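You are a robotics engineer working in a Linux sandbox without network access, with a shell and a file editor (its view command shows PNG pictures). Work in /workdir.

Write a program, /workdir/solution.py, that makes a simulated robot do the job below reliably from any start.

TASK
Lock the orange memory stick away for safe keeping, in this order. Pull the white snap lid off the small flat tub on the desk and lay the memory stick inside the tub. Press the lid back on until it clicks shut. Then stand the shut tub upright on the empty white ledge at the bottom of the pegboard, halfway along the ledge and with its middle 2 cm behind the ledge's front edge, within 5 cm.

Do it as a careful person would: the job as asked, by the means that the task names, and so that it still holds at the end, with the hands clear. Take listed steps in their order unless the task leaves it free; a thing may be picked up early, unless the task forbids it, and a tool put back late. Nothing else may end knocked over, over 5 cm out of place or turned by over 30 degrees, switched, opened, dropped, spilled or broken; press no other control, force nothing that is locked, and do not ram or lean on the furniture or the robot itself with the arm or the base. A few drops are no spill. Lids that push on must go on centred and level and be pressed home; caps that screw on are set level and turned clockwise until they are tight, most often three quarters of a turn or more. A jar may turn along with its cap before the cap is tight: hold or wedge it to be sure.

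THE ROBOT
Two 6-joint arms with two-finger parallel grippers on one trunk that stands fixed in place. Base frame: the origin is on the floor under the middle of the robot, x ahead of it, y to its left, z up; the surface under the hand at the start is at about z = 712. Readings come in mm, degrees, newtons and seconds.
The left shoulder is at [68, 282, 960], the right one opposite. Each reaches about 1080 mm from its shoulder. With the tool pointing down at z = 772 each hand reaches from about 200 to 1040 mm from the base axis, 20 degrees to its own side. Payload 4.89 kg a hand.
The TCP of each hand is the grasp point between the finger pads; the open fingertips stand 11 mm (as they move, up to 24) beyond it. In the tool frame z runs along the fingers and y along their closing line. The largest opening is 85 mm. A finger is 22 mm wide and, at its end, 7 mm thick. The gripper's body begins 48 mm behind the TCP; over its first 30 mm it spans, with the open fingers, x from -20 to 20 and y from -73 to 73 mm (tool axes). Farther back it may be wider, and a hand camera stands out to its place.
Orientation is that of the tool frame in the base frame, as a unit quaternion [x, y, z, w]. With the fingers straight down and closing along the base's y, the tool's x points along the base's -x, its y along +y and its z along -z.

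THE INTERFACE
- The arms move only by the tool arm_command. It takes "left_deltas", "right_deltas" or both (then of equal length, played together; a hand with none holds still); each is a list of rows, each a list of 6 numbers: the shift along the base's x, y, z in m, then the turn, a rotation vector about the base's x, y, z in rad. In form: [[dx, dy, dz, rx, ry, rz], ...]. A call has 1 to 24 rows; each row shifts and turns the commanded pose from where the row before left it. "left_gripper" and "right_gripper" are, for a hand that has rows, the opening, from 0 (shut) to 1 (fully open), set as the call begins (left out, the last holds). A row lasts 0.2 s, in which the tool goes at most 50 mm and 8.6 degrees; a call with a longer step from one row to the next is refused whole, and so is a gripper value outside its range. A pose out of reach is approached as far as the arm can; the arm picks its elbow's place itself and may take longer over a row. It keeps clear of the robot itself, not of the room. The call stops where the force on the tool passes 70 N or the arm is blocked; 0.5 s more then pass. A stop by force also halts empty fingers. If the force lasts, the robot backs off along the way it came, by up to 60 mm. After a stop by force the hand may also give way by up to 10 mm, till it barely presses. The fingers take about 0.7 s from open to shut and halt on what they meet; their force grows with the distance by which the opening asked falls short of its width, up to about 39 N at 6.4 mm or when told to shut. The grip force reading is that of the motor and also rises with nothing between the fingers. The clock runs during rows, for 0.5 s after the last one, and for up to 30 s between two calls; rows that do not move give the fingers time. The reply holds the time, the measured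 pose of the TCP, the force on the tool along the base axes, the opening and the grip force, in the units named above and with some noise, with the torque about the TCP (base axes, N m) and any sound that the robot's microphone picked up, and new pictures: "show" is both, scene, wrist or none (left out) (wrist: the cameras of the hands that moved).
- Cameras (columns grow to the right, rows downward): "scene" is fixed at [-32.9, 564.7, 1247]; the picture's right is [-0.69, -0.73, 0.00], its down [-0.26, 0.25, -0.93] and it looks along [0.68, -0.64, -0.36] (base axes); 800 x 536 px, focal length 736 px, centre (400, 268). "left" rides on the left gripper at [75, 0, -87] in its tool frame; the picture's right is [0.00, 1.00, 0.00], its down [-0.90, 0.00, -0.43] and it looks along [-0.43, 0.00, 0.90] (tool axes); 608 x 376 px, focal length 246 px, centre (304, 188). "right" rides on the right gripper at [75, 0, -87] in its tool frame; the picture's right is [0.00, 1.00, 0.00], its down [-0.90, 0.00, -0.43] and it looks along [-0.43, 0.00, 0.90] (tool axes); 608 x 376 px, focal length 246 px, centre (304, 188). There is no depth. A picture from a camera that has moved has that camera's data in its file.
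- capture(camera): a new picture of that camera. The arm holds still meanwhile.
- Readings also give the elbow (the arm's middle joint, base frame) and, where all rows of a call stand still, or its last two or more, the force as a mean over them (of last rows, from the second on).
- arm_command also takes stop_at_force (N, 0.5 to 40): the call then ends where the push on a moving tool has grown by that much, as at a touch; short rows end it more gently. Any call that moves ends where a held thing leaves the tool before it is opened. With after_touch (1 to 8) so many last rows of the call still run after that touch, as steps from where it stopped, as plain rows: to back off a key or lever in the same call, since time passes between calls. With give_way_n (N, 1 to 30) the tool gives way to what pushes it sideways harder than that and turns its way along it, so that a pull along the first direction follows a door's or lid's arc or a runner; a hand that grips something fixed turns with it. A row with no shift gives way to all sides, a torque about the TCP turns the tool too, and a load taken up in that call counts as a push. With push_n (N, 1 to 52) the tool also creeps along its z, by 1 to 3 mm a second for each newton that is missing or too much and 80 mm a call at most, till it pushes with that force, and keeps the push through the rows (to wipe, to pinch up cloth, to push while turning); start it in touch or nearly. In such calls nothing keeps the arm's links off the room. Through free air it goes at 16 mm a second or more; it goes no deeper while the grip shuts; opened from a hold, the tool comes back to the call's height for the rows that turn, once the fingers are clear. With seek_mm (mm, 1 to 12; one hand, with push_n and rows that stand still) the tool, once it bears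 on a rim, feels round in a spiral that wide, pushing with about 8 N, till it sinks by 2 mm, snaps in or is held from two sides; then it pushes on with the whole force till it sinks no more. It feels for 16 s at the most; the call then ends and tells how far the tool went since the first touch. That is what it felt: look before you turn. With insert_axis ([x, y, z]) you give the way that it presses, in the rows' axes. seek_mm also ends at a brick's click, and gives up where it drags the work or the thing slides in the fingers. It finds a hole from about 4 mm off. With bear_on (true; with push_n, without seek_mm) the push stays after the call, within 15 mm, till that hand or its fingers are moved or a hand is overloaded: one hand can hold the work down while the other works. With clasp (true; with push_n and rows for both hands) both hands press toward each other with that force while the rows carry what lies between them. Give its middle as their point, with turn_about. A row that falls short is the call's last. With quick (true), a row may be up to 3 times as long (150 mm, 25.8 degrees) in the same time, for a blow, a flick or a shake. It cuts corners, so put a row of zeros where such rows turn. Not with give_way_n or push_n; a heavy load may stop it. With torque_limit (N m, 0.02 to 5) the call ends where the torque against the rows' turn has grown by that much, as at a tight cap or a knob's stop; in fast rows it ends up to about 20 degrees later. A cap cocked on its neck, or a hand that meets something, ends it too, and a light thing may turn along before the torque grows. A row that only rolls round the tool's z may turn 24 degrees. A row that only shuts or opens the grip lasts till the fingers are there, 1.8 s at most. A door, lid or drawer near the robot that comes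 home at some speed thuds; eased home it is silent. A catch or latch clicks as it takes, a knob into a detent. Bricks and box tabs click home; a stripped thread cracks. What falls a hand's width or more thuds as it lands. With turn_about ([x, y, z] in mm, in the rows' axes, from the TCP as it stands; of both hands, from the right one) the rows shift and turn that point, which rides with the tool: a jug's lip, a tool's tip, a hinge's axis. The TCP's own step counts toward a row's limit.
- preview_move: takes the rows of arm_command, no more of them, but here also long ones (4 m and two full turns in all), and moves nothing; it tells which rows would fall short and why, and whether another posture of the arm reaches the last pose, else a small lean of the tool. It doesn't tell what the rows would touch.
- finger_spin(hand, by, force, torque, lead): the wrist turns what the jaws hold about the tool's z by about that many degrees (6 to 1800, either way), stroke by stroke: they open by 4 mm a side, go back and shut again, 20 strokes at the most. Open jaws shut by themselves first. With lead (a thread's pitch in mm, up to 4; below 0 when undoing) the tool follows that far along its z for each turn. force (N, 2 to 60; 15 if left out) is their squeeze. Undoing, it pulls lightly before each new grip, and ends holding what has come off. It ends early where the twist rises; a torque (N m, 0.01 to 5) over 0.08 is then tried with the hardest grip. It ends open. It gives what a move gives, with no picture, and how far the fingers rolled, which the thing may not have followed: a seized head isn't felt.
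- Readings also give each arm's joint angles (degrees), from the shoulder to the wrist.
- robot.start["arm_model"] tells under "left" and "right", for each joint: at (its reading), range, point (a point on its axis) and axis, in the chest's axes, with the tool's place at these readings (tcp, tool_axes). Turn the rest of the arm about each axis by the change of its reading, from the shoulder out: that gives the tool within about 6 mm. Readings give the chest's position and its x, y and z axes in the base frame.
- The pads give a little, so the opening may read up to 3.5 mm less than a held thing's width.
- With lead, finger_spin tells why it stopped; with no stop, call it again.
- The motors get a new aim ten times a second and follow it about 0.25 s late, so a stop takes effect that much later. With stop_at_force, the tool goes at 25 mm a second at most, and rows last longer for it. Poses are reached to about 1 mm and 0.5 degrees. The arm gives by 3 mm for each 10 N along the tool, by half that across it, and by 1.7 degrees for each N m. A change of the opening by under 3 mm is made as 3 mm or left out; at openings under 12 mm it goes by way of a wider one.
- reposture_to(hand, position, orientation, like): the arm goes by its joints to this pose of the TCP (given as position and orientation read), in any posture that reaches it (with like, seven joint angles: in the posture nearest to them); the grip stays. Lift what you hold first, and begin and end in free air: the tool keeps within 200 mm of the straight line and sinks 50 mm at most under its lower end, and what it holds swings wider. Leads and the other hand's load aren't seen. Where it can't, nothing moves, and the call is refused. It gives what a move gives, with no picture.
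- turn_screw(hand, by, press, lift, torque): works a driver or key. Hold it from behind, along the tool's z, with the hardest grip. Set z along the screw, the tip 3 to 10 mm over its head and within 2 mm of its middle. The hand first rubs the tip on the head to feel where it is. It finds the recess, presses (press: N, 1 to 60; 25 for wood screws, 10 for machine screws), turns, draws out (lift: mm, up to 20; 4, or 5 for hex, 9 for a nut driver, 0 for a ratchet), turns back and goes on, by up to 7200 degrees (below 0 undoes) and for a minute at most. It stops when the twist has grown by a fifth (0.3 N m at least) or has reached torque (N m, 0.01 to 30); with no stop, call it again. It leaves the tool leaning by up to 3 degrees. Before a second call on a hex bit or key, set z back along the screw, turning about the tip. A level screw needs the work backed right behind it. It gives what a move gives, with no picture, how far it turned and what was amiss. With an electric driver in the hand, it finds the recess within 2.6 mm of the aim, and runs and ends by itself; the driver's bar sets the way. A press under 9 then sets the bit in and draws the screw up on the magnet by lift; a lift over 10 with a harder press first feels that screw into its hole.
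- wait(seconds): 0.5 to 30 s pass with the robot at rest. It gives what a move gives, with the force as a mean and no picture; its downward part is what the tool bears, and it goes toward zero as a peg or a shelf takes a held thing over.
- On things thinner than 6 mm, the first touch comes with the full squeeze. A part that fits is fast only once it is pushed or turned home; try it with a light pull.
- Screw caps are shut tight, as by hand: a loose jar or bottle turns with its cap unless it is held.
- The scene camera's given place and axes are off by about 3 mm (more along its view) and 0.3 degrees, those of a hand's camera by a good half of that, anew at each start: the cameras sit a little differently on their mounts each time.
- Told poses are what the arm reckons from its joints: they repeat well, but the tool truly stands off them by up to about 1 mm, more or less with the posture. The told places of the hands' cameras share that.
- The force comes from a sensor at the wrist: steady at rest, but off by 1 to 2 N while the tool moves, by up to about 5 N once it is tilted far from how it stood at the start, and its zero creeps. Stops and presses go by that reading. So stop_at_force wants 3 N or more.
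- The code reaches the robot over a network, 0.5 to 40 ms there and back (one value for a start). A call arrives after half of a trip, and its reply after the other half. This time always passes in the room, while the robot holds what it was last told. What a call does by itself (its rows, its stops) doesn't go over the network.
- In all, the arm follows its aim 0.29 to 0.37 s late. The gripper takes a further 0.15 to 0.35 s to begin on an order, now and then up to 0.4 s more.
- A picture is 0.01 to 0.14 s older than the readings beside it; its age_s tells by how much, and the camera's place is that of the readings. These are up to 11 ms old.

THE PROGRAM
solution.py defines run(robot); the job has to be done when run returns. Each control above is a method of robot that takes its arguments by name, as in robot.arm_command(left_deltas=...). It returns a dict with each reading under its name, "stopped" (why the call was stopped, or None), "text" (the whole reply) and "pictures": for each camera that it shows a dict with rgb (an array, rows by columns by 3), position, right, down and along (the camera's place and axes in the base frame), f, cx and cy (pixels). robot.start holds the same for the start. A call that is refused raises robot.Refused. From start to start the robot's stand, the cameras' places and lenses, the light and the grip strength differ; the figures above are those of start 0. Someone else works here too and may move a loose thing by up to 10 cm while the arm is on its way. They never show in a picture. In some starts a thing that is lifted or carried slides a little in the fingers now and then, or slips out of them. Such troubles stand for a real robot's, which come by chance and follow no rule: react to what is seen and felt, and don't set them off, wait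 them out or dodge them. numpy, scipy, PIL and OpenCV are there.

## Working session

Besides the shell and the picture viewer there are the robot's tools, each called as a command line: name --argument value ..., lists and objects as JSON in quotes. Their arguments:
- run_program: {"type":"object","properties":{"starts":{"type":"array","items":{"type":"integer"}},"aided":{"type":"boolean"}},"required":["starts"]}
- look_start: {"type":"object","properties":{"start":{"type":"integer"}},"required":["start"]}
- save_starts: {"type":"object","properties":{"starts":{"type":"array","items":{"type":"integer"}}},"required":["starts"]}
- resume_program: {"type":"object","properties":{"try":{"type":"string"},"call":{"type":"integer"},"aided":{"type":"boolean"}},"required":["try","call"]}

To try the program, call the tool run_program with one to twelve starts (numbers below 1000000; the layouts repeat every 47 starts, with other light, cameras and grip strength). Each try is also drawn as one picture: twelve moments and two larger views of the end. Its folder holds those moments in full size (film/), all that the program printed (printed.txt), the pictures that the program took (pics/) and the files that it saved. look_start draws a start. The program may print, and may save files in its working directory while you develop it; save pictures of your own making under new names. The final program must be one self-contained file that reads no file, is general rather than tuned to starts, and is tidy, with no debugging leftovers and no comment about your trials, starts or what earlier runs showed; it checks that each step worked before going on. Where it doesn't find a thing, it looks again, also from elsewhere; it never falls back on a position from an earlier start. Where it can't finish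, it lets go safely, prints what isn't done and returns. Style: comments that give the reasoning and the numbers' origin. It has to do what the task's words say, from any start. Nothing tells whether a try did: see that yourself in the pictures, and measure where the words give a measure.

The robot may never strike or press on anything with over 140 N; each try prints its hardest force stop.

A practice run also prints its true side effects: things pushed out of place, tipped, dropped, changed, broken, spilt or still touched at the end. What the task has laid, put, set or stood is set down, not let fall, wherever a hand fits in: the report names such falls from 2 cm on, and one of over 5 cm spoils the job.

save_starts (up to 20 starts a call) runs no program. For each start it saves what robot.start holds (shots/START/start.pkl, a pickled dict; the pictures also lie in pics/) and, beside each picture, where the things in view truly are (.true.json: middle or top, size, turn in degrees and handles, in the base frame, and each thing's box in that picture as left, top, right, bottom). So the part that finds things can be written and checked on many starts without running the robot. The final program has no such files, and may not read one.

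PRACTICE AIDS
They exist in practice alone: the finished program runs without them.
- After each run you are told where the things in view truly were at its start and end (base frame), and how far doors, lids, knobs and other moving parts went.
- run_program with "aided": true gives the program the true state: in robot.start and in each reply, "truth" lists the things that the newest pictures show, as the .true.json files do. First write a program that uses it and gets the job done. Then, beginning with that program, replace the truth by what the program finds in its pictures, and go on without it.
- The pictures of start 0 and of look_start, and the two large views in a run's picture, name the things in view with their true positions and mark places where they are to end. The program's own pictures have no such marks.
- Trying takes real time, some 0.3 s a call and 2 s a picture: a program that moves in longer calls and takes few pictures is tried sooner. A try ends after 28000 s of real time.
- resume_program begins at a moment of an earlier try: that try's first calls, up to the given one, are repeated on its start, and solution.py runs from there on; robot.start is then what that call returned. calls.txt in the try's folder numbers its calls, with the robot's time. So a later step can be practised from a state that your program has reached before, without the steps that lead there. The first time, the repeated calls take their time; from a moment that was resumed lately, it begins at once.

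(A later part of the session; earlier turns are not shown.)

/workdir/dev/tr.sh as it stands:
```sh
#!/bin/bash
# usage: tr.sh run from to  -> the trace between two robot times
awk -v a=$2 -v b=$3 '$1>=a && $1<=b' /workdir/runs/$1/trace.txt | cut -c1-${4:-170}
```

run_program --starts '[2,3,16,17,19,28,41,50,51,52]' --aided true

```text
start 2: the program ran to its end; ended at 877 s after 507 calls; force stops 0; side effects: tub flat tipped; tub flat was dropped, not set down; picture: runs/016_start2/film.png
truly, at the start (base frame, mm): flat clear tub middle [550.0, 50.0, 724.0], turned -90.0 degrees; memory stick middle [480.0, -128.0, 716.0], turned 0.0 degrees; big pegboard ledge top [923.0, 103.0, 916.0], turned -90.0 degrees; coloured pencil middle [910.0, -184.0, 1020.0], turned -141.0 degrees; coloured pencil middle [910.0, -163.0, 1020.0], turned -167.0 degrees; coloured pencil middle [910.0, -201.0, 1020.0], turned -133.0 degrees; coloured pencil middle [910.0, -220.0, 1020.0], turned -146.0 degrees; coloured pencil middle [917.0, -170.0, 1019.0], turned 117.0 degrees; coloured pencil middle [916.0, -228.0, 1019.0], turned -155.0 degrees; coloured pencil middle [923.0, -214.0, 1017.0], turned 143.0 degrees; coloured pencil middle [924.0, -155.0, 1016.0], turned -135.0 degrees; jute pouch middle [935.0, -198.0, 1258.0], turned -90.0 degrees; jute pouch middle [935.0, 407.0, 1022.0], turned -90.0 degrees; jute pouch middle [935.0, -192.0, 1022.0], turned -90.0 degrees; coloured pencil middle [952.0, -203.0, 1022.0], turned 95.0 degrees; coloured pencil middle [954.0, -183.0, 1022.0], turned -10.0 degrees
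truly, at the end (base frame, mm): 
76 Setback: the right hand stopped (stopped in row 2 (right hand): the held thing left the tool; the commanded po
184 Setback: the tub was not found.
245 Setback: the tub was not found.
307 Setback: the tub was not found.
361 Setback: the tub was not found.
414 Setback: the tub was not found.
468 Setback: the tub was not found.
531 Setback: the tub was not found.
586 Setback: the tub was not found.
640 Setback: the tub was not found.
695 Setback: the tub was not found.
765 Setback: the tub was not found.
819 Setback: the tub was not found.
877 Setback: the tub was not found.
877 Not done: laying the stick in the tub, pressing the lid on, standing the tub on the ledge.

start 3: the program ran to its end; ended at 212 s after 148 calls; force stops 0; side effects: none; picture: runs/016_start3/film.png
truly, at the start (base frame, mm): flat clear tub middle [550.0, 100.0, 724.0], turned -90.0 degrees; memory stick middle [480.0, -78.0, 716.0], turned 0.0 degrees; big pegboard ledge top [923.0, 153.0, 916.0], turned -90.0 degrees; felt pen middle [914.0, 410.0, 1254.0], turned 61.0 degrees
truly, at the end (base frame, mm): flat clear tub middle [925.0, 152.0, 928.0], turned -90.0 degrees; memory stick middle [927.0, 159.0, 925.0], turned 1.0 degrees; big pegboard ledge top [923.0, 153.0, 916.0], turned -90.0 degrees; flat tub lid middle [925.0, 152.0, 948.0], turned -89.0 degrees; sticker pack middle [965.0, 213.0, 1148.0], turned -90.0 degrees; coloured pencil middle [910.0, -113.0, 1020.0], turned -167.0 degrees; coloured pencil middle [924.0, -105.0, 1016.0], turned -135.0 degrees; postcard middle [965.0, 59.0, 1222.0], turned -90.0 degrees; coloured pencil middle [917.0, -120.0, 1019.0], turned 117.0 degrees; coloured pencil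 middle [910.0, -134.0, 1020.0], turned -141.0 degrees; coloured pencil middle [910.0, -151.0, 1020.0], turned -133.0 degrees; jute pouch middle [935.0, -142.0, 1022.0], turned -90.0 degrees; coloured pencil middle [954.0, -133.0, 1022.0], turned -10.0 degrees; jute pouch middle [935.0, 457.0, 1022.0], turned -90.0 degrees; coloured pencil middle [923.0, -164.0, 1017.0], turned 143.0 degrees; coloured pencil middle [910.0, -170.0, 1020.0], turned -146.0 degrees
212 Done: the stick is in the shut tub, and the tub stands on the ledge.

start 16: the program ran to its end; ended at 236 s after 215 calls; force stops 0; side effects: none; picture: runs/016_start16/film.png
truly, at the start (base frame, mm): flat clear tub middle [550.0, 0.0, 724.0], turned -90.0 degrees; memory stick middle [480.0, -179.0, 716.0], turned 0.0 degrees; big pegboard ledge top [924.0, 53.0, 916.0], turned -90.0 degrees; sticker pack middle [966.0, 113.0, 1148.0], turned -90.0 degrees; jute pouch middle [935.0, 357.0, 1022.0], turned -90.0 degrees; jute pouch middle [935.0, -248.0, 1258.0], turned -90.0 degrees; coloured pencil middle [910.0, -213.0, 1020.0], turned -167.0 degrees; coloured pencil middle [910.0, -234.0, 1020.0], turned -141.0 degrees; coloured pencil middle [910.0, -251.0, 1020.0], turned -133.0 degrees; coloured pencil middle [910.0, -271.0, 1020.0], turned -146.0 degrees; coloured pencil middle [917.0, -221.0, 1019.0], turned 117.0 degrees; flat tub lid middle [550.0, 0.0, 743.0], turned -90.0 degrees; coloured pencil middle [916.0, -278.0, 1019.0], turned -155.0 degrees; postcard middle [965.0, -41.0, 1222.0], turned -90.0 degrees; coloured pencil middle [924.0, -206.0, 1016.0], turned -135.0 degrees; coloured pencil middle [923.0, -264.0, 1017.0], turned 143.0 degrees
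truly, at the end (base frame, mm): flat clear tub middle [589.0, 59.0, 724.0], turned -90.0 degrees; memory stick middle [593.0, 66.0, 720.0], turned 1.0 degrees; big pegboard ledge top [924.0, 53.0, 916.0], turned -90.0 degrees; flat tub lid middle [665.0, 42.0, 718.0], turned -90.0 degrees; coloured pencil middle [910.0, -213.0, 1020.0], turned -167.0 degrees; coloured pencil middle [924.0, -206.0, 1016.0], turned -135.0 degrees; coloured pencil middle [917.0, -221.0, 1019.0], turned 117.0 degrees; coloured pencil middle [910.0, -234.0, 1020.0], turned -141.0 degrees; jute pouch middle [935.0, -242.0, 1022.0], turned -90.0 degrees; coloured pencil middle [910.0, -251.0, 1020.0], turned -133.0 degrees
133 Setback: the fingers met something beside the lid.
141 Setback: the fingers met something beside the lid.
149 Setback: the fingers met something beside the lid.
157 Setback: the fingers met something beside the lid.
164 Setback: the fingers met something beside the lid.
172 Setback: the fingers met something beside the lid.
180 Setback: the fingers met something beside the lid.
188 Setback: the fingers met something beside the lid.
196 Setback: the fingers met something beside the lid.
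204 Setback: the fingers met something beside the lid.
212 Setback: the fingers met something beside the lid.
219 Setback: the fingers met something beside the lid.
227 Setback: the fingers met something beside the lid.
235 Setback: the fingers met something beside the lid.
236 Not done: pressing the lid on, standing the tub on the ledge.

start 17: the program ran to its end; ended at 213 s after 151 calls; force stops 0; side effects: none; picture: runs/016_start17/film.png
truly, at the start (base frame, mm): flat clear tub middle [550.0, 50.0, 724.0], turned -90.0 degrees; memory stick middle [480.0, -129.0, 716.0], turned 0.0 degrees; big pegboard ledge top [924.0, 103.0, 916.0], turned -90.0 degrees; felt pen middle [912.0, 375.0, 1010.0], turned 56.0 degrees; jute pouch middle [935.0, 396.0, 1266.0], turned -90.0 degrees; felt pen middle [912.0, 405.0, 1014.0], turned 50.0 degrees; felt pen middle [912.0, 420.0, 1014.0], turned -99.0 degrees; felt pen middle [913.0, 436.0, 1010.0], turned -100.0 degrees; felt pen middle [927.0, 375.0, 1014.0], turned 152.0 degrees; felt pen middle [929.0, 386.0, 1007.0], turned -165.0 degrees; coloured pencil middle [910.0, -163.0, 1020.0], turned -167.0 degrees; coloured pencil middle [910.0, -184.0, 1020.0], turned -141.0 degrees; coloured pencil middle [910.0, -201.0, 1020.0], turned -133.0 degrees; coloured pencil middle [910.0, -221.0, 1020.0], turned -146.0 degrees; coloured pencil middle [917.0, -171.0, 1019.0], turned 117.0 degrees; jute pouch middle [935.0, 407.0, 1022.0], turned -90.0 degrees
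truly, at the end (base frame, mm): flat clear tub middle [923.0, 104.0, 928.0], turned -90.0 degrees; memory stick middle [926.0, 110.0, 925.0], turned -1.0 degrees; big pegboard ledge top [924.0, 103.0, 916.0], turned -90.0 degrees; flat tub lid middle [923.0, 104.0, 948.0], turned -90.0 degrees; sticker pack middle [966.0, 163.0, 1148.0], turned -90.0 degrees; coloured pencil middle [910.0, -163.0, 1020.0], turned -167.0 degrees; coloured pencil middle [924.0, -156.0, 1016.0], turned -135.0 degrees; postcard middle [965.0, 9.0, 1222.0], turned -90.0 degrees; felt pen middle [912.0, 375.0, 1010.0], turned 56.0 degrees; coloured pencil middle [917.0, -171.0, 1019.0], turned 117.0 degrees; felt pen middle [927.0, 375.0, 1014.0], turned 152.0 degrees; coloured pencil middle [910.0, -184.0, 1020.0], turned -141.0 degrees; felt pen middle [929.0, 386.0, 1007.0], turned -165.0 degrees; felt pen middle [912.0, 405.0, 1014.0], turned 50.0 degrees; coloured pencil middle [910.0, -201.0, 1020.0], turned -133.0 degrees; jute pouch middle [935.0, -192.0, 1022.0], turned -90.0 degrees
truly, parts that move: lower sixth clear drawer slides from 0 (shut) to 45 (open) mm: -0 at the start, -0 to -0 on the way, -0 at the end
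213 Done: the stick is in the shut tub, and the tub stands on the ledge.

start 19: the program ran to its end; ended at 240 s after 167 calls; force stops 0; side effects: none; picture: runs/016_start19/film.png
truly, at the start (base frame, mm): flat clear tub middle [550.0, 0.0, 724.0], turned -90.0 degrees; memory stick middle [480.0, -179.0, 716.0], turned 0.0 degrees; big pegboard ledge top [924.0, 53.0, 916.0], turned -90.0 degrees; coloured pencil middle [910.0, -234.0, 1020.0], turned -141.0 degrees; coloured pencil middle [910.0, -251.0, 1020.0], turned -133.0 degrees; coloured pencil middle [910.0, -271.0, 1020.0], turned -146.0 degrees; coloured pencil middle [910.0, -213.0, 1020.0], turned -167.0 degrees; jute pouch middle [935.0, -248.0, 1258.0], turned -90.0 degrees; coloured pencil middle [916.0, -278.0, 1019.0], turned -155.0 degrees; coloured pencil middle [917.0, -221.0, 1019.0], turned 117.0 degrees; coloured pencil middle [923.0, -264.0, 1017.0], turned 143.0 degrees; coloured pencil middle [924.0, -206.0, 1016.0], turned -135.0 degrees; jute pouch middle [935.0, -242.0, 1022.0], turned -90.0 degrees; coloured pencil middle [952.0, -253.0, 1022.0], turned 95.0 degrees; coloured pencil middle [954.0, -233.0, 1022.0], turned -10.0 degrees; postcard middle [965.0, -41.0, 1222.0], turned -90.0 degrees
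truly, at the end (base frame, mm): flat clear tub middle [920.0, 54.0, 928.0], turned -91.0 degrees; memory stick middle [924.0, 57.0, 925.0], turned -1.0 degrees; big pegboard ledge top [924.0, 53.0, 916.0], turned -90.0 degrees; flat tub lid middle [920.0, 54.0, 948.0], turned -91.0 degrees; sticker pack middle [966.0, 113.0, 1148.0], turned -90.0 degrees; coloured pencil middle [910.0, -213.0, 1020.0], turned -167.0 degrees; coloured pencil middle [924.0, -206.0, 1016.0], turned -135.0 degrees; felt pen middle [912.0, 325.0, 1010.0], turned 56.0 degrees; postcard middle [965.0, -41.0, 1222.0], turned -90.0 degrees; coloured pencil middle [917.0, -221.0, 1019.0], turned 117.0 degrees; felt pen middle [927.0, 325.0, 1014.0], turned 152.0 degrees; coloured pencil middle [910.0, -234.0, 1020.0], turned -141.0 degrees; felt pen middle [929.0, 336.0, 1007.0], turned -165.0 degrees; felt pen middle [912.0, 355.0, 1014.0], turned 50.0 degrees; coloured pencil middle [910.0, -251.0, 1020.0], turned -133.0 degrees; jute pouch middle [935.0, -242.0, 1022.0], turned -90.0 degrees
truly, parts that move: lower sixth clear drawer slides from 0 (shut) to 45 (open) mm: -0 at the start, -0 to -0 on the way, -0 at the end
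100 Setback: the left hand stopped (stopped in row 7 (left hand): the held thing left the tool; the commanded pose
128 Setback: the left hand stopped (stopped in row 5 (left hand): the held thing left the tool; the commanded pose
240 Done: the stick is in the shut tub, and the tub stands on the ledge.

start 28: the program ran to its end; ended at 276 s after 227 calls; force stops 0; side effects: none; picture: runs/016_start28/film.png
truly, at the start (base frame, mm): flat clear tub middle [550.0, 50.0, 724.0], turned -90.0 degrees; memory stick middle [480.0, -129.0, 716.0], turned 0.0 degrees; big pegboard ledge top [924.0, 103.0, 916.0], turned -90.0 degrees; coloured pencil middle [910.0, -184.0, 1020.0], turned -141.0 degrees; coloured pencil middle [910.0, -163.0, 1020.0], turned -167.0 degrees; coloured pencil middle [910.0, -201.0, 1020.0], turned -133.0 degrees; coloured pencil middle [910.0, -221.0, 1020.0], turned -146.0 degrees; coloured pencil middle [917.0, -171.0, 1019.0], turned 117.0 degrees; coloured pencil middle [916.0, -228.0, 1019.0], turned -155.0 degrees; coloured pencil middle [924.0, -156.0, 1016.0], turned -135.0 degrees; coloured pencil middle [923.0, -214.0, 1017.0], turned 143.0 degrees; jute pouch middle [935.0, -192.0, 1022.0], turned -90.0 degrees; jute pouch middle [935.0, -198.0, 1258.0], turned -90.0 degrees; coloured pencil middle [952.0, -203.0, 1022.0], turned 95.0 degrees; coloured pencil middle [954.0, -183.0, 1022.0], turned -10.0 degrees; felt pen middle [912.0, -397.0, 1017.0], turned 122.0 degrees
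truly, at the end (base frame, mm): flat clear tub middle [548.0, 42.0, 724.0], turned -90.0 degrees; memory stick middle [552.0, 47.0, 720.0], turned 0.0 degrees; big pegboard ledge top [924.0, 103.0, 916.0], turned -90.0 degrees; flat tub lid middle [626.0, 60.0, 718.0], turned -83.0 degrees; coloured pencil middle [910.0, -163.0, 1020.0], turned -167.0 degrees; coloured pencil middle [924.0, -156.0, 1016.0], turned -135.0 degrees; coloured pencil middle [917.0, -171.0, 1019.0], turned 117.0 degrees; coloured pencil middle [910.0, -184.0, 1020.0], turned -141.0 degrees; jute pouch middle [935.0, -192.0, 1022.0], turned -90.0 degrees; coloured pencil middle [910.0, -201.0, 1020.0], turned -133.0 degrees
141 Setback: the left hand stopped (stopped in row 4 (left hand): the held thing left the tool; the commanded pose
162 Setback: the fingers met something beside the lid.
171 Setback: the fingers met something beside the lid.
180 Setback: the fingers met something beside the lid.
190 Setback: the fingers met something beside the lid.
199 Setback: the fingers met something beside the lid.
209 Setback: the fingers met something beside the lid.
218 Setback: the fingers met something beside the lid.
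228 Setback: the fingers met something beside the lid.
237 Setback: the fingers met something beside the lid.
246 Setback: the fingers met something beside the lid.
256 Setback: the fingers met something beside the lid.
265 Setback: the fingers met something beside the lid.
275 Setback: the fingers met something beside the lid.
276 Not done: pressing the lid on, standing the tub on the ledge.

start 41: the program ran to its end; ended at 239 s after 169 calls; force stops 0; side effects: none; picture: runs/016_start41/film.png
truly, at the start (base frame, mm): flat clear tub middle [550.0, 50.0, 724.0], turned -90.0 degrees; memory stick middle [480.0, -129.0, 716.0], turned 0.0 degrees; big pegboard ledge top [924.0, 103.0, 916.0], turned -90.0 degrees; jute pouch middle [935.0, -198.0, 1258.0], turned -90.0 degrees; coloured pencil middle [910.0, -221.0, 1020.0], turned -146.0 degrees; coloured pencil middle [910.0, -201.0, 1020.0], turned -133.0 degrees; coloured pencil middle [910.0, -184.0, 1020.0], turned -141.0 degrees; coloured pencil middle [910.0, -163.0, 1020.0], turned -167.0 degrees; coloured pencil middle [916.0, -228.0, 1019.0], turned -155.0 degrees; coloured pencil middle [917.0, -171.0, 1019.0], turned 117.0 degrees; coloured pencil middle [920.0, -197.0, 1020.0], turned -8.0 degrees; coloured pencil middle [923.0, -214.0, 1017.0], turned 143.0 degrees; coloured pencil middle [924.0, -156.0, 1016.0], turned -135.0 degrees
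truly, at the end (base frame, mm): flat clear tub middle [922.0, 103.0, 928.0], turned -90.0 degrees; memory stick middle [923.0, 108.0, 925.0], turned 0.0 degrees; big pegboard ledge top [924.0, 103.0, 916.0], turned -90.0 degrees; flat tub lid middle [922.0, 103.0, 948.0], turned -90.0 degrees; sticker pack middle [966.0, 163.0, 1148.0], turned -90.0 degrees; coloured pencil middle [910.0, -163.0, 1020.0], turned -167.0 degrees; coloured pencil middle [924.0, -156.0, 1016.0], turned -135.0 degrees; postcard middle [965.0, 9.0, 1222.0], turned -90.0 degrees; coloured pencil middle [917.0, -171.0, 1019.0], turned 117.0 degrees; coloured pencil middle [910.0, -184.0, 1020.0], turned -141.0 degrees; coloured pencil middle [910.0, -201.0, 1020.0], turned -133.0 degrees; coloured pencil middle [920.0, -197.0, 1020.0], turned -8.0 degrees; jute pouch middle [935.0, -192.0, 1022.0], turned -90.0 degrees; coloured pencil middle [954.0, -183.0, 1022.0], turned -10.0 degrees; coloured pencil middle [923.0, -214.0, 1017.0], turned 143.0 degrees; coloured pencil middle [910.0, -221.0, 1020.0], turned -146.0 degrees
118 Setback: the left hand stopped (stopped in row 5 (left hand): the held thing left the tool; the commanded pose
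130 Setback: the stick is no longer between the fingers.
239 Done: the stick is in the shut tub, and the tub stands on the ledge.

start 50: the program ran to its end; ended at 213 s after 148 calls; force stops 0; side effects: none; picture: runs/016_start50/film.png
truly, at the start (base frame, mm): flat clear tub middle [550.0, 100.0, 724.0], turned -90.0 degrees; memory stick middle [480.0, -78.0, 716.0], turned 0.0 degrees; big pegboard ledge top [923.0, 153.0, 916.0], turned -90.0 degrees; jute pouch middle [935.0, 457.0, 1022.0], turned -90.0 degrees; sticker pack middle [965.0, 213.0, 1148.0], turned -90.0 degrees
truly, at the end (base frame, mm): flat clear tub middle [922.0, 152.0, 928.0], turned -91.0 degrees; memory stick middle [925.0, 158.0, 925.0], turned 0.0 degrees; big pegboard ledge top [923.0, 153.0, 916.0], turned -90.0 degrees; flat tub lid middle [922.0, 152.0, 948.0], turned -91.0 degrees; sticker pack middle [965.0, 213.0, 1148.0], turned -90.0 degrees; coloured pencil middle [910.0, -113.0, 1020.0], turned -167.0 degrees; coloured pencil middle [924.0, -105.0, 1016.0], turned -135.0 degrees; postcard middle [965.0, 59.0, 1222.0], turned -90.0 degrees; coloured pencil middle [917.0, -120.0, 1019.0], turned 117.0 degrees; coloured pencil middle [910.0, -134.0, 1020.0], turned -141.0 degrees; coloured pencil middle [910.0, -151.0, 1020.0], turned -133.0 degrees; jute pouch middle [935.0, -142.0, 1022.0], turned -90.0 degrees; coloured pencil middle [923.0, -164.0, 1017.0], turned 143.0 degrees; coloured pencil middle [910.0, -170.0, 1020.0], turned -146.0 degrees; coloured pencil middle [916.0, -178.0, 1019.0], turned -155.0 degrees; drawing compass middle [947.0, 70.0, 1344.0], turned -90.0 degrees
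213 Done: the stick is in the shut tub, and the tub stands on the ledge.

start 51: the program ran to its end; ended at 248 s after 173 calls; force stops 0; side effects: none; picture: runs/016_start51/film.png
truly, at the start (base frame, mm): flat clear tub middle [550.0, 0.0, 724.0], turned -90.0 degrees; memory stick middle [480.0, -179.0, 716.0], turned 0.0 degrees; big pegboard ledge top [924.0, 53.0, 916.0], turned -90.0 degrees; jute pouch middle [935.0, 357.0, 1022.0], turned -90.0 degrees; sticker pack middle [966.0, 113.0, 1148.0], turned -90.0 degrees; coloured pencil middle [910.0, -234.0, 1020.0], turned -141.0 degrees; coloured pencil middle [910.0, -251.0, 1020.0], turned -133.0 degrees; coloured pencil middle [910.0, -213.0, 1020.0], turned -167.0 degrees; coloured pencil middle [917.0, -221.0, 1019.0], turned 117.0 degrees; coloured pencil middle [923.0, -264.0, 1017.0], turned 143.0 degrees; coloured pencil middle [924.0, -206.0, 1016.0], turned -135.0 degrees; jute pouch middle [935.0, -248.0, 1258.0], turned -90.0 degrees
truly, at the end (base frame, mm): flat clear tub middle [921.0, 54.0, 928.0], turned -89.0 degrees; memory stick middle [926.0, 75.0, 925.0], turned 15.0 degrees; big pegboard ledge top [924.0, 53.0, 916.0], turned -90.0 degrees; flat tub lid middle [921.0, 54.0, 948.0], turned -89.0 degrees; sticker pack middle [966.0, 113.0, 1148.0], turned -90.0 degrees; postcard middle [965.0, -41.0, 1222.0], turned -90.0 degrees; jute pouch middle [935.0, -242.0, 1022.0], turned -90.0 degrees; coloured pencil middle [954.0, -233.0, 1022.0], turned -10.0 degrees; drawing compass middle [947.0, -30.0, 1344.0], turned -90.0 degrees; jute pouch middle [935.0, -248.0, 1258.0], turned -90.0 degrees
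116 Setback: the stick is no longer between the fingers.
187 Setback: the shut tub slid 22 mm and turned 28 degrees.
248 Done: the stick is in the shut tub, and the tub stands on the ledge.

start 52: the program ran to its end; ended at 236 s after 164 calls; force stops 0; side effects: none; picture: runs/016_start52/film.png
truly, at the start (base frame, mm): flat clear tub middle [550.0, 50.0, 724.0], turned -90.0 degrees; memory stick middle [480.0, -129.0, 716.0], turned 0.0 degrees; big pegboard ledge top [924.0, 103.0, 916.0], turned -90.0 degrees; coloured pencil middle [910.0, -184.0, 1020.0], turned -141.0 degrees; coloured pencil middle [910.0, -201.0, 1020.0], turned -133.0 degrees; coloured pencil middle [910.0, -221.0, 1020.0], turned -146.0 degrees; coloured pencil middle [910.0, -163.0, 1020.0], turned -167.0 degrees; jute pouch middle [935.0, -198.0, 1258.0], turned -90.0 degrees; coloured pencil middle [916.0, -228.0, 1019.0], turned -155.0 degrees; coloured pencil middle [917.0, -171.0, 1019.0], turned 117.0 degrees; coloured pencil middle [920.0, -197.0, 1020.0], turned -8.0 degrees; coloured pencil middle [923.0, -214.0, 1017.0], turned 143.0 degrees; coloured pencil middle [924.0, -156.0, 1016.0], turned -135.0 degrees; sticker pack middle [966.0, 163.0, 1148.0], turned -90.0 degrees; jute pouch middle [935.0, -192.0, 1022.0], turned -90.0 degrees
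truly, at the end (base frame, mm): flat clear tub middle [923.0, 105.0, 928.0], turned -91.0 degrees; memory stick middle [925.0, 111.0, 925.0], turned 0.0 degrees; big pegboard ledge top [924.0, 103.0, 916.0], turned -90.0 degrees; flat tub lid middle [923.0, 105.0, 948.0], turned -91.0 degrees; sticker pack middle [966.0, 163.0, 1148.0], turned -90.0 degrees; postcard middle [965.0, 9.0, 1222.0], turned -90.0 degrees; jute pouch middle [935.0, -192.0, 1022.0], turned -90.0 degrees; drawing compass middle [947.0, 20.0, 1344.0], turned -90.0 degrees; jute pouch middle [935.0, -198.0, 1258.0], turned -90.0 degrees
59 Setback: the left hand stopped (stopped in row 3 (left hand): the held thing left the tool; the commanded pose
236 Done: the stick is in the shut tub, and the tub stands on the ledge.
```

```bash
cd /workdir; dev/tr.sh 016_start2 62 125 150; echo; grep -E "pic|Setb" runs/016_start16/trace.txt | awk '$1>90 && $1<145' | cut -c1-170; echo; grep -E "pic|Setb" runs/016_start28/trace.txt | awk '$1>125 && $1<165' | cut -c1-170
```

```text
  62.6     r [550.4 -54.  862.6] F [ 3.1 -0.7  0.2] w 85.1   
  63.8     r [551.4 -17.6 809.3] F [ 3.  -1.4  0.5] w 85.1   
  66.9     r [550.7  30.2 779. ] F [ 1.9 -1.9  0.7] w 85.1 6  
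  68.9     r [550.9  30.  779.1] F [ 2.5 -2.1  0.5] w 60.1   
  69.9     l [550.3  74.9 796.1] F [ 2.4 -1.  -4.2] w 62.0   
  70.8     l [550.4  75.6 796.9] F [ 0.8 -0.9 -6.8] w 62.0   
  71.8     l [550.5  77.8 801.1] F [ 0.8  0.  -0.8] w 62.0   pop
  73.2     l [550.   90.8 822. ] F [ 0.8  0.6 -1.1] w 62.0   
  75.0     l [550.5 155.5 811.7] F [ 0.1  0.  -0.2] w 62.0   
  76.2     r [550.7  30.6 762.2] F [ 2.4 -0.9  0.9] w 49.2 4 stopped in row 2 (right hand): the held  
  76.2 Setback: the right hand stopped (stopped in row 2 (right hand): the held thing left the tool; the commanded pose is now the measured one).
  77.2     r [550.7  30.6 762.2] F [ 2.3 -0.9  1. ] w 0.0 4  
  78.7     r [550.5  22.1 747.9] F [ 2.9 -0.8  0.8] w 0.0 25  
  79.9     r [550.6  17.2 738. ] F [4.1 0.8 4.4] w 0.0 25  
  81.0     r [550.9  16.2 737.3] F [-0.8  2.6 22.6] w 0.0 25  
  87.4     r [550.8  16.2 737.8] F [ 3.1 -1.1  0.8] w 26.4   
  89.8     r [551.  -35.5 771.7] F [ 2.2  0.2 -0.6] w 26.4   
  92.0     r [551.1 -95.7 871.5] F [ 2.5 -0.1 -0.2] w 26.4   
  96.8     r [ 399.7 -480.1 1000.3] F [ 0.8  0.  -1.4] w 26.4   
  98.4     l [550.6 155.5 811.7] F [ 0.4  0.  -0.6] w 62.0   
 102.1     l [665.5  90.3 811.9] F [-0.1  0.2 -0.7] w 62.0   
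 104.4     l [664.7  89.8 787. ] F [0.2 0.2 0. ] w 62.0   
 107.5     l [665.2  90.1 733.2] F [0.2 0.3 0.2] w 62.0 3 stopped in row 3 (left hand): the force  
 109.4     l [665.2  90.  733.2] F [0.3 0.2 0. ] w 75.6   
 111.6     l [664.7  89.8 780.9] F [ 0.3  0.2 -0.8] w 75.6   
 113.2     l [664.6  89.8 806. ] F [ 0.3 -0.1 -0.6] w 75.6   
 115.1     l [665.5  90.3 806. ] F [ 0.1 -0.2 -0.5] w 85.1   
 115.1 pic 16 look<spot<find [665.5  90.3 806. ] 85.1 tub [398, -477, 968] -60/58 stick [480, -128, 716] 0/90 lid [665, 91, 718] -90/0
 115.1 >> spot lid [666.4  89.3 718.3] h89.9 c1.01
 118.5     l [550.7  41.3 806.9] F [ 0.2  0.3 -0.3] w 85.1   
 118.5 pic 17 look<spot<find [550.7  41.3 806.9] 85.1 tub [398, -477, 968] -59/58 stick [480, -128, 716] 0/90 lid [665, 91, 718] -90/0
 118.5 >> spot None
 122.6     l [ 479.9   50.1 1100.8] F [-0.1  0.2 -0.2] w 85.1   
 122.6 pic 18 look<leads<find [ 479.9   50.1 1100.8] 85.1 tub [398, -477, 968] -60/58 stick [480, -128, 716] 0/90 lid [665, 91, 718] -90/0

  98.6 pic 16 look<spot<find [664.8  39.9 806.4] 85.1 tub [550, -8, 724] -90/0 stick [480, -179, 716] 0/90 lid [665, 42, 718] -90/0
 100.6 pic 17 look<spot<find [549.3  -8.1 807.1] 85.1 tub [588, 59, 724] -90/0 stick [480, -179, 716] 0/90 lid [665, 42, 718] -90/0
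 102.1 pic 18 look<spot<find [588.   59.2 806.8] 85.1 tub [588, 59, 724] -90/0 stick [480, -179, 716] 0/90 lid [665, 42, 718] -90/0
 105.4 pic 19 look<leads<find [ 479.9   49.4 1102. ] 85.1 tub [588, 59, 724] -90/0 stick [480, -179, 716] 0/90 lid [665, 42, 718] -90/0
 110.0 pic 20 look<spot<find [ 481.1 -187.8  806.2] 85.1 tub [588, 59, 724] -90/0 stick [480, -179, 716] 0/90 lid [665, 42, 718] -90/0
 113.3 pic 21 look<spot<pick [ 480.9 -186.6  738.5] 45.3 tub [588, 59, 724] -90/0 stick [480, -179, 716] 0/90 lid [665, 42, 718] -90/0
 119.2 pic 22 look<spot<find [588.1  13.2 807. ] 17.9 tub [588, 59, 724] -90/0 stick [588, 21, 785] 0/91 lid [665, 42, 718] -90/0
 127.6 pic 23 look<spot<find [587.7  57.7 805.8] 85.1 tub [588, 59, 724] -90/0 stick [587, 66, 720] 0/90 lid [665, 42, 718] -90/0
 128.7 pic 24 look<spot<find [588.8  57.8 806.9] 85.1 tub [588, 59, 724] -90/0 stick [587, 66, 720] 0/90 lid [665, 42, 718] -90/0
 130.0 pic 25 look<spot<find [665.1  40.9 806.8] 85.1 tub [588, 59, 724] -90/0 stick [587, 66, 720] 0/90 lid [665, 42, 718] -90/0
 133.0 Setback: the fingers met something beside the lid.
 135.2 pic 26 look<spot<find [665.2  40.1 807.3] 85.1 tub [588, 59, 724] -90/0 stick [587, 66, 720] 0/90 lid [665, 42, 718] -90/0
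 136.5 pic 27 look<spot<find [588.2  59.  806.2] 85.1 tub [588, 59, 724] -90/0 stick [587, 66, 720] 0/90 lid [665, 42, 718] -90/0
 137.9 pic 28 look<spot<find [665.7  40.2 806.3] 85.1 tub [588, 59, 724] -90/0 stick [587, 66, 720] 0/90 lid [665, 42, 718] -90/0
 140.8 Setback: the fingers met something beside the lid.
 143.0 pic 29 look<spot<find [665.7  41.4 807.2] 85.1 tub [588, 59, 724] -90/0 stick [587, 66, 720] 0/90 lid [665, 42, 718] -90/0
 144.3 pic 30 look<spot<find [587.2  57.6 806.7] 85.1 tub [588, 59, 724] -90/0 stick [587, 66, 720] 0/90 lid [665, 42, 718] -90/0

 128.4 pic 22 look<spot<find [546.2  40.7 806.1] 85.2 tub [547, 41, 724] -90/0 stick [546, 47, 720] 0/90 lid [666, 91, 718] -90/0
 129.8 pic 23 look<spot<find [546.1  40.7 806.1] 85.2 tub [547, 41, 724] -90/0 stick [546, 47, 720] 0/90 lid [666, 91, 718] -90/0
 132.0 pic 24 look<spot<find [664.3  90.1 806.7] 85.2 tub [547, 41, 724] -90/0 stick [546, 47, 720] 0/90 lid [666, 91, 718] -90/0
 135.6 pic 25 look<spot<pick [664.6  89.5 732.5] 85.2 tub [547, 41, 724] -90/0 stick [546, 47, 720] 0/90 lid [666, 91, 718] -90/0
 140.7 Setback: the left hand stopped (stopped in row 4 (left hand): the held thing left the tool; the commanded pose is now the measured one).
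 152.3 pic 26 look<spot<find [664.5  89.8 806.8] 85.2 tub [547, 41, 724] -90/0 stick [546, 47, 720] 0/90 lid [626, 60, 718] -83/0
 154.0 pic 27 look<spot<find [624.8  58.1 806.3] 85.2 tub [547, 41, 724] -90/0 stick [546, 47, 720] 0/90 lid [626, 60, 718] -83/0
 156.3 pic 28 look<spot<find [544.9  41.  806.3] 85.2 tub [547, 41, 724] -90/0 stick [546, 47, 720] 0/90 lid [626, 60, 718] -83/0
 158.1 pic 29 look<spot<find [625.4  58.9 806.1] 85.2 tub [547, 41, 724] -90/0 stick [546, 47, 720] 0/90 lid [626, 60, 718] -83/0
 161.6 Setback: the fingers met something beside the lid.
 163.8 pic 30 look<spot<find [624.5  58.5 806. ] 85.2 tub [547, 41, 724] -90/0 stick [546, 47, 720] 0/90 lid [626, 60, 718] -83/0
```

```bash
cd /workdir; for s in 19 41 51 52; do echo == $s; grep -E -B4 -A6 "Setb" runs/016_start$s/trace.txt | cut -c1-165; done | grep -v '^--' | awk '/pic|Setb|==|stopped|thud/'; for r in runs/016*; do grep -h -E ">> (calib|find_ledge)" $r/trace.txt | tr '\n' ' '; grep -h -E "snap" $r/trace.txt | cut -c1-90| tr '\n' ' '; echo; done
```

```text
== 19
  99.5     l [665.2  39.1 810.9] F [ 0.4  0.9 -0.5] w 42.8  stopped in row 7 (left hand): the held t 
  99.5 Setback: the left hand stopped (stopped in row 7 (left hand): the held thing left the tool; the commanded pose is now the measured one).
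 103.1     l [665.2  39.8 748.8] F [-0.1  0.6  1.1] w 0.0 3 stopped in row 2 (left hand): the force  
 104.3     l [665.2  39.8 748.8] F [-0.1  0.8  1.6] w 0.0 15 stopped in row 1 (left hand): the force  
 124.3 pic 22 look<spot<pick [ 479.5 -183.4  738.3] 45.1 tub [548, -9, 724] -90/0 stick [480, -179, 716] 0/90 lid [661, 46, 718] -93/0
 128.4     l [ 479.3 -183.5  806.8] F [ 0.6 -0.2 -0.9] w 0.0  stopped in row 5 (left hand): the held t 
 128.4 Setback: the left hand stopped (stopped in row 5 (left hand): the held thing left the tool; the commanded pose is now the measured one).
 130.9 pic 23 look<spot<find [659.2  46.4 805.9] 85.2 tub [548, -9, 724] -90/0 stick [474, -172, 716] -11/90 lid [661, 46, 718] -93/0
 133.0 pic 24 look<spot<find [546.3  -8.3 805.8] 85.2 tub [548, -9, 724] -90/0 stick [474, -172, 716] -11/90 lid [661, 46, 718] -93/0
== 41
 115.2 pic 20 look<spot<pick [ 481.8 -133.2  737.4] 44.9 tub [551, 40, 724] -90/0 stick [480, -129, 716] 0/90 lid [665, 90, 718] -90/0
 118.1     l [ 481.5 -133.2  803.7] F [-0.3  0.3  0.1] w 0.0  stopped in row 5 (left hand): the held t 
 118.1 Setback: the left hand stopped (stopped in row 5 (left hand): the held thing left the tool; the commanded pose is now the measured one).
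 120.5 pic 21 look<spot<find [666.3  90.8 806.3] 85.2 tub [551, 40, 724] -90/0 stick [484, -130, 716] -9/90 lid [665, 90, 718] -90/0
 122.9 pic 22 look<spot<find [551.3  41.6 806. ] 85.2 tub [551, 40, 724] -90/0 stick [484, -130, 716] -9/90 lid [665, 90, 718] -90/0
 130.2 pic 24 look<spot<pick [ 485.5 -135.   737. ] 45.2 tub [551, 40, 724] -90/0 stick [571, -156, 716] -13/90 lid [665, 90, 718] -90/0
 130.2 Setback: the stick is no longer between the fingers.
 133.9 pic 25 look<spot<find [666.7  91.  806.4] 85.2 tub [551, 40, 724] -90/0 stick [571, -156, 716] -13/90 lid [665, 90, 718] -90/0
 136.2 pic 26 look<spot<find [551.   40.4 806. ] 85.2 tub [551, 40, 724] -90/0 stick [571, -156, 716] -13/90 lid [665, 90, 718] -90/0
== 51
 116.1 pic 20 look<spot<pick [ 480.6 -185.7  737.8] 44.9 tub [550, -9, 724] -90/0 stick [493, -94, 716] -1/90 lid [665, 40, 718] -90/0
 116.1 Setback: the stick is no longer between the fingers.
 119.8 pic 21 look<spot<find [666.1  40.7 805.7] 84.8 tub [550, -9, 724] -90/0 stick [493, -94, 716] -1/90 lid [665, 40, 718] -90/0
 121.9 pic 22 look<spot<find [550.6  -8.9 806. ] 84.8 tub [550, -9, 724] -90/0 stick [493, -94, 716] -1/90 lid [665, 40, 718] -90/0
 187.3 pic 36 check_load<shelve [551.3  -7.3 780.5] 62.1 tub [550, -15, 750] -92/28 stick [552, 2, 737] -2/62 lid [551, -6, 767] -92/28
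 187.3 Setback: the shut tub slid 22 mm and turned 28 degrees.
 188.5     l [551.   -6.4 778.1] F [ 0.1 -0.9  1.3] w 62.1 3 stopped in row 1 (left hand): the force  
 189.7     l [551.5  -6.9 776.6] F [ 0.  -0.8 -0.9] w 62.1 15 stopped in row 1 (left hand): the force  
== 52
  54.9 pic 15 look<spot<pick [550.2  49.9 755.3] 85.2 tub [550, 50, 724] -90/0 stick [480, -129, 716] 0/90 lid [550, 50, 743] -90/0
  58.9     l [550.1  50.1 780.9] F [ 0.5  0.3 -0.3] w 50.8  stopped in row 3 (left hand): the held t 
  58.9 Setback: the left hand stopped (stopped in row 3 (left hand): the held thing left the tool; the commanded pose is now the measured one).
  60.2     l [549.9  50.1 772.8] F [0.4 0.3 1.4] w 0.0 3 stopped in row 1 (left hand): the force  
  61.4     l [549.8  50.1 772.8] F [0.4 0.  1. ] w 0.0 15 stopped in row 1 (left hand): the force  
  65.6 pic 16 look<spot<find [550.4  49.1 805.6] 85.2 tub [549, 50, 724] -89/0 stick [480, -129, 716] 0/90 lid [549, 50, 743] -89/0
  32.0 >> calibrate (1000.0, 711.7, [0.37, 0.45, -2.24, 0.06, -0.05, -0.03, 1.65])   36.9 >> find_ledge [889.6  51.6 917.1] 
  33.4 >> calibrate (1000.0, 712.1, [3.28, 2.06, -0.94, -0.04, -0.16, -0.22, 1.18])   41.3 >> find_ledge [891.3 102.4 915.5]  160.3     l [554.   41.8 757.4] F [-1.9 -0.5 18.6] w 62.0   snap 
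  33.1 >> calibrate (995.0, 711.3, [1.69, 0.11, 0.76, 0.3, -0.05, -0.16, 0.8])   41.5 >> find_ledge [888.3  54.3 914.3]  185.2     l [546.7  -8.5 756.6] F [-0.9  1.3 24.3] w 61.9   snap 
  33.1 >> calibrate (1005.0, 711.4, [1.04, 1.64, 2.29, -0.16, -0.1, -0.14, 0.59])   37.7 >> find_ledge [891.6 102.1 916. ] 
  32.5 >> calibrate (995.0, 711.4, [0.37, -1.14, -2.43, 0.0, -0.07, 0.1, 0.81])   37.1 >> find_ledge [888.2 101.9 915.5] 
  33.0 >> calibrate (1005.0, 711.4, [0.34, -2.06, 1.93, 0.06, 0.05, -0.18, 0.69])   37.5 >> find_ledge [889.3 152.3 916.1]  158.7     l [549.4  89.2 757. ] F [-1.4 -0.1 22.2] w 61.9   snap 
  32.5 >> calibrate (1000.0, 710.9, [0.63, 0.31, -1.36, -0.05, 0.0, 0.12, 1.09])   37.2 >> find_ledge [890.6 103.7 915.4]  184.7     l [551.7  40.4 756.6] F [ 0.3  0.6 16.2] w 62.0   snap 
  33.8 >> calibrate (1000.0, 712.6, [0.98, -2.63, 0.06, -0.07, -0.28, -0.15, 0.63])   38.4 >> find_ledge [890.4 151.4 916.8]  159.7     l [552.3  91.7 757.5] F [ 0.7  0.8 23.6] w 62.0   snap 
  32.8 >> calibrate (1000.0, 711.1, [1.76, -0.1, -1.7, -0.26, -0.05, 0.55, 0.94])   37.5 >> find_ledge [889.6  53.3 915.9]  169.7     l [551.9  -8.6 756.5] F [-2.  -0.4 21.6] w 62.1   snap 
  32.5 >> calibrate (995.0, 710.4, [1.38, 0.39, -1.85, -0.06, -0.1, -0.23, 0.6])   38.9 >> find_ledge [890.7 103.2 913.3]  181.6     l [551.6  41.  756.5] F [-2.8  1.2 18.3] w 62.1   snap 
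```

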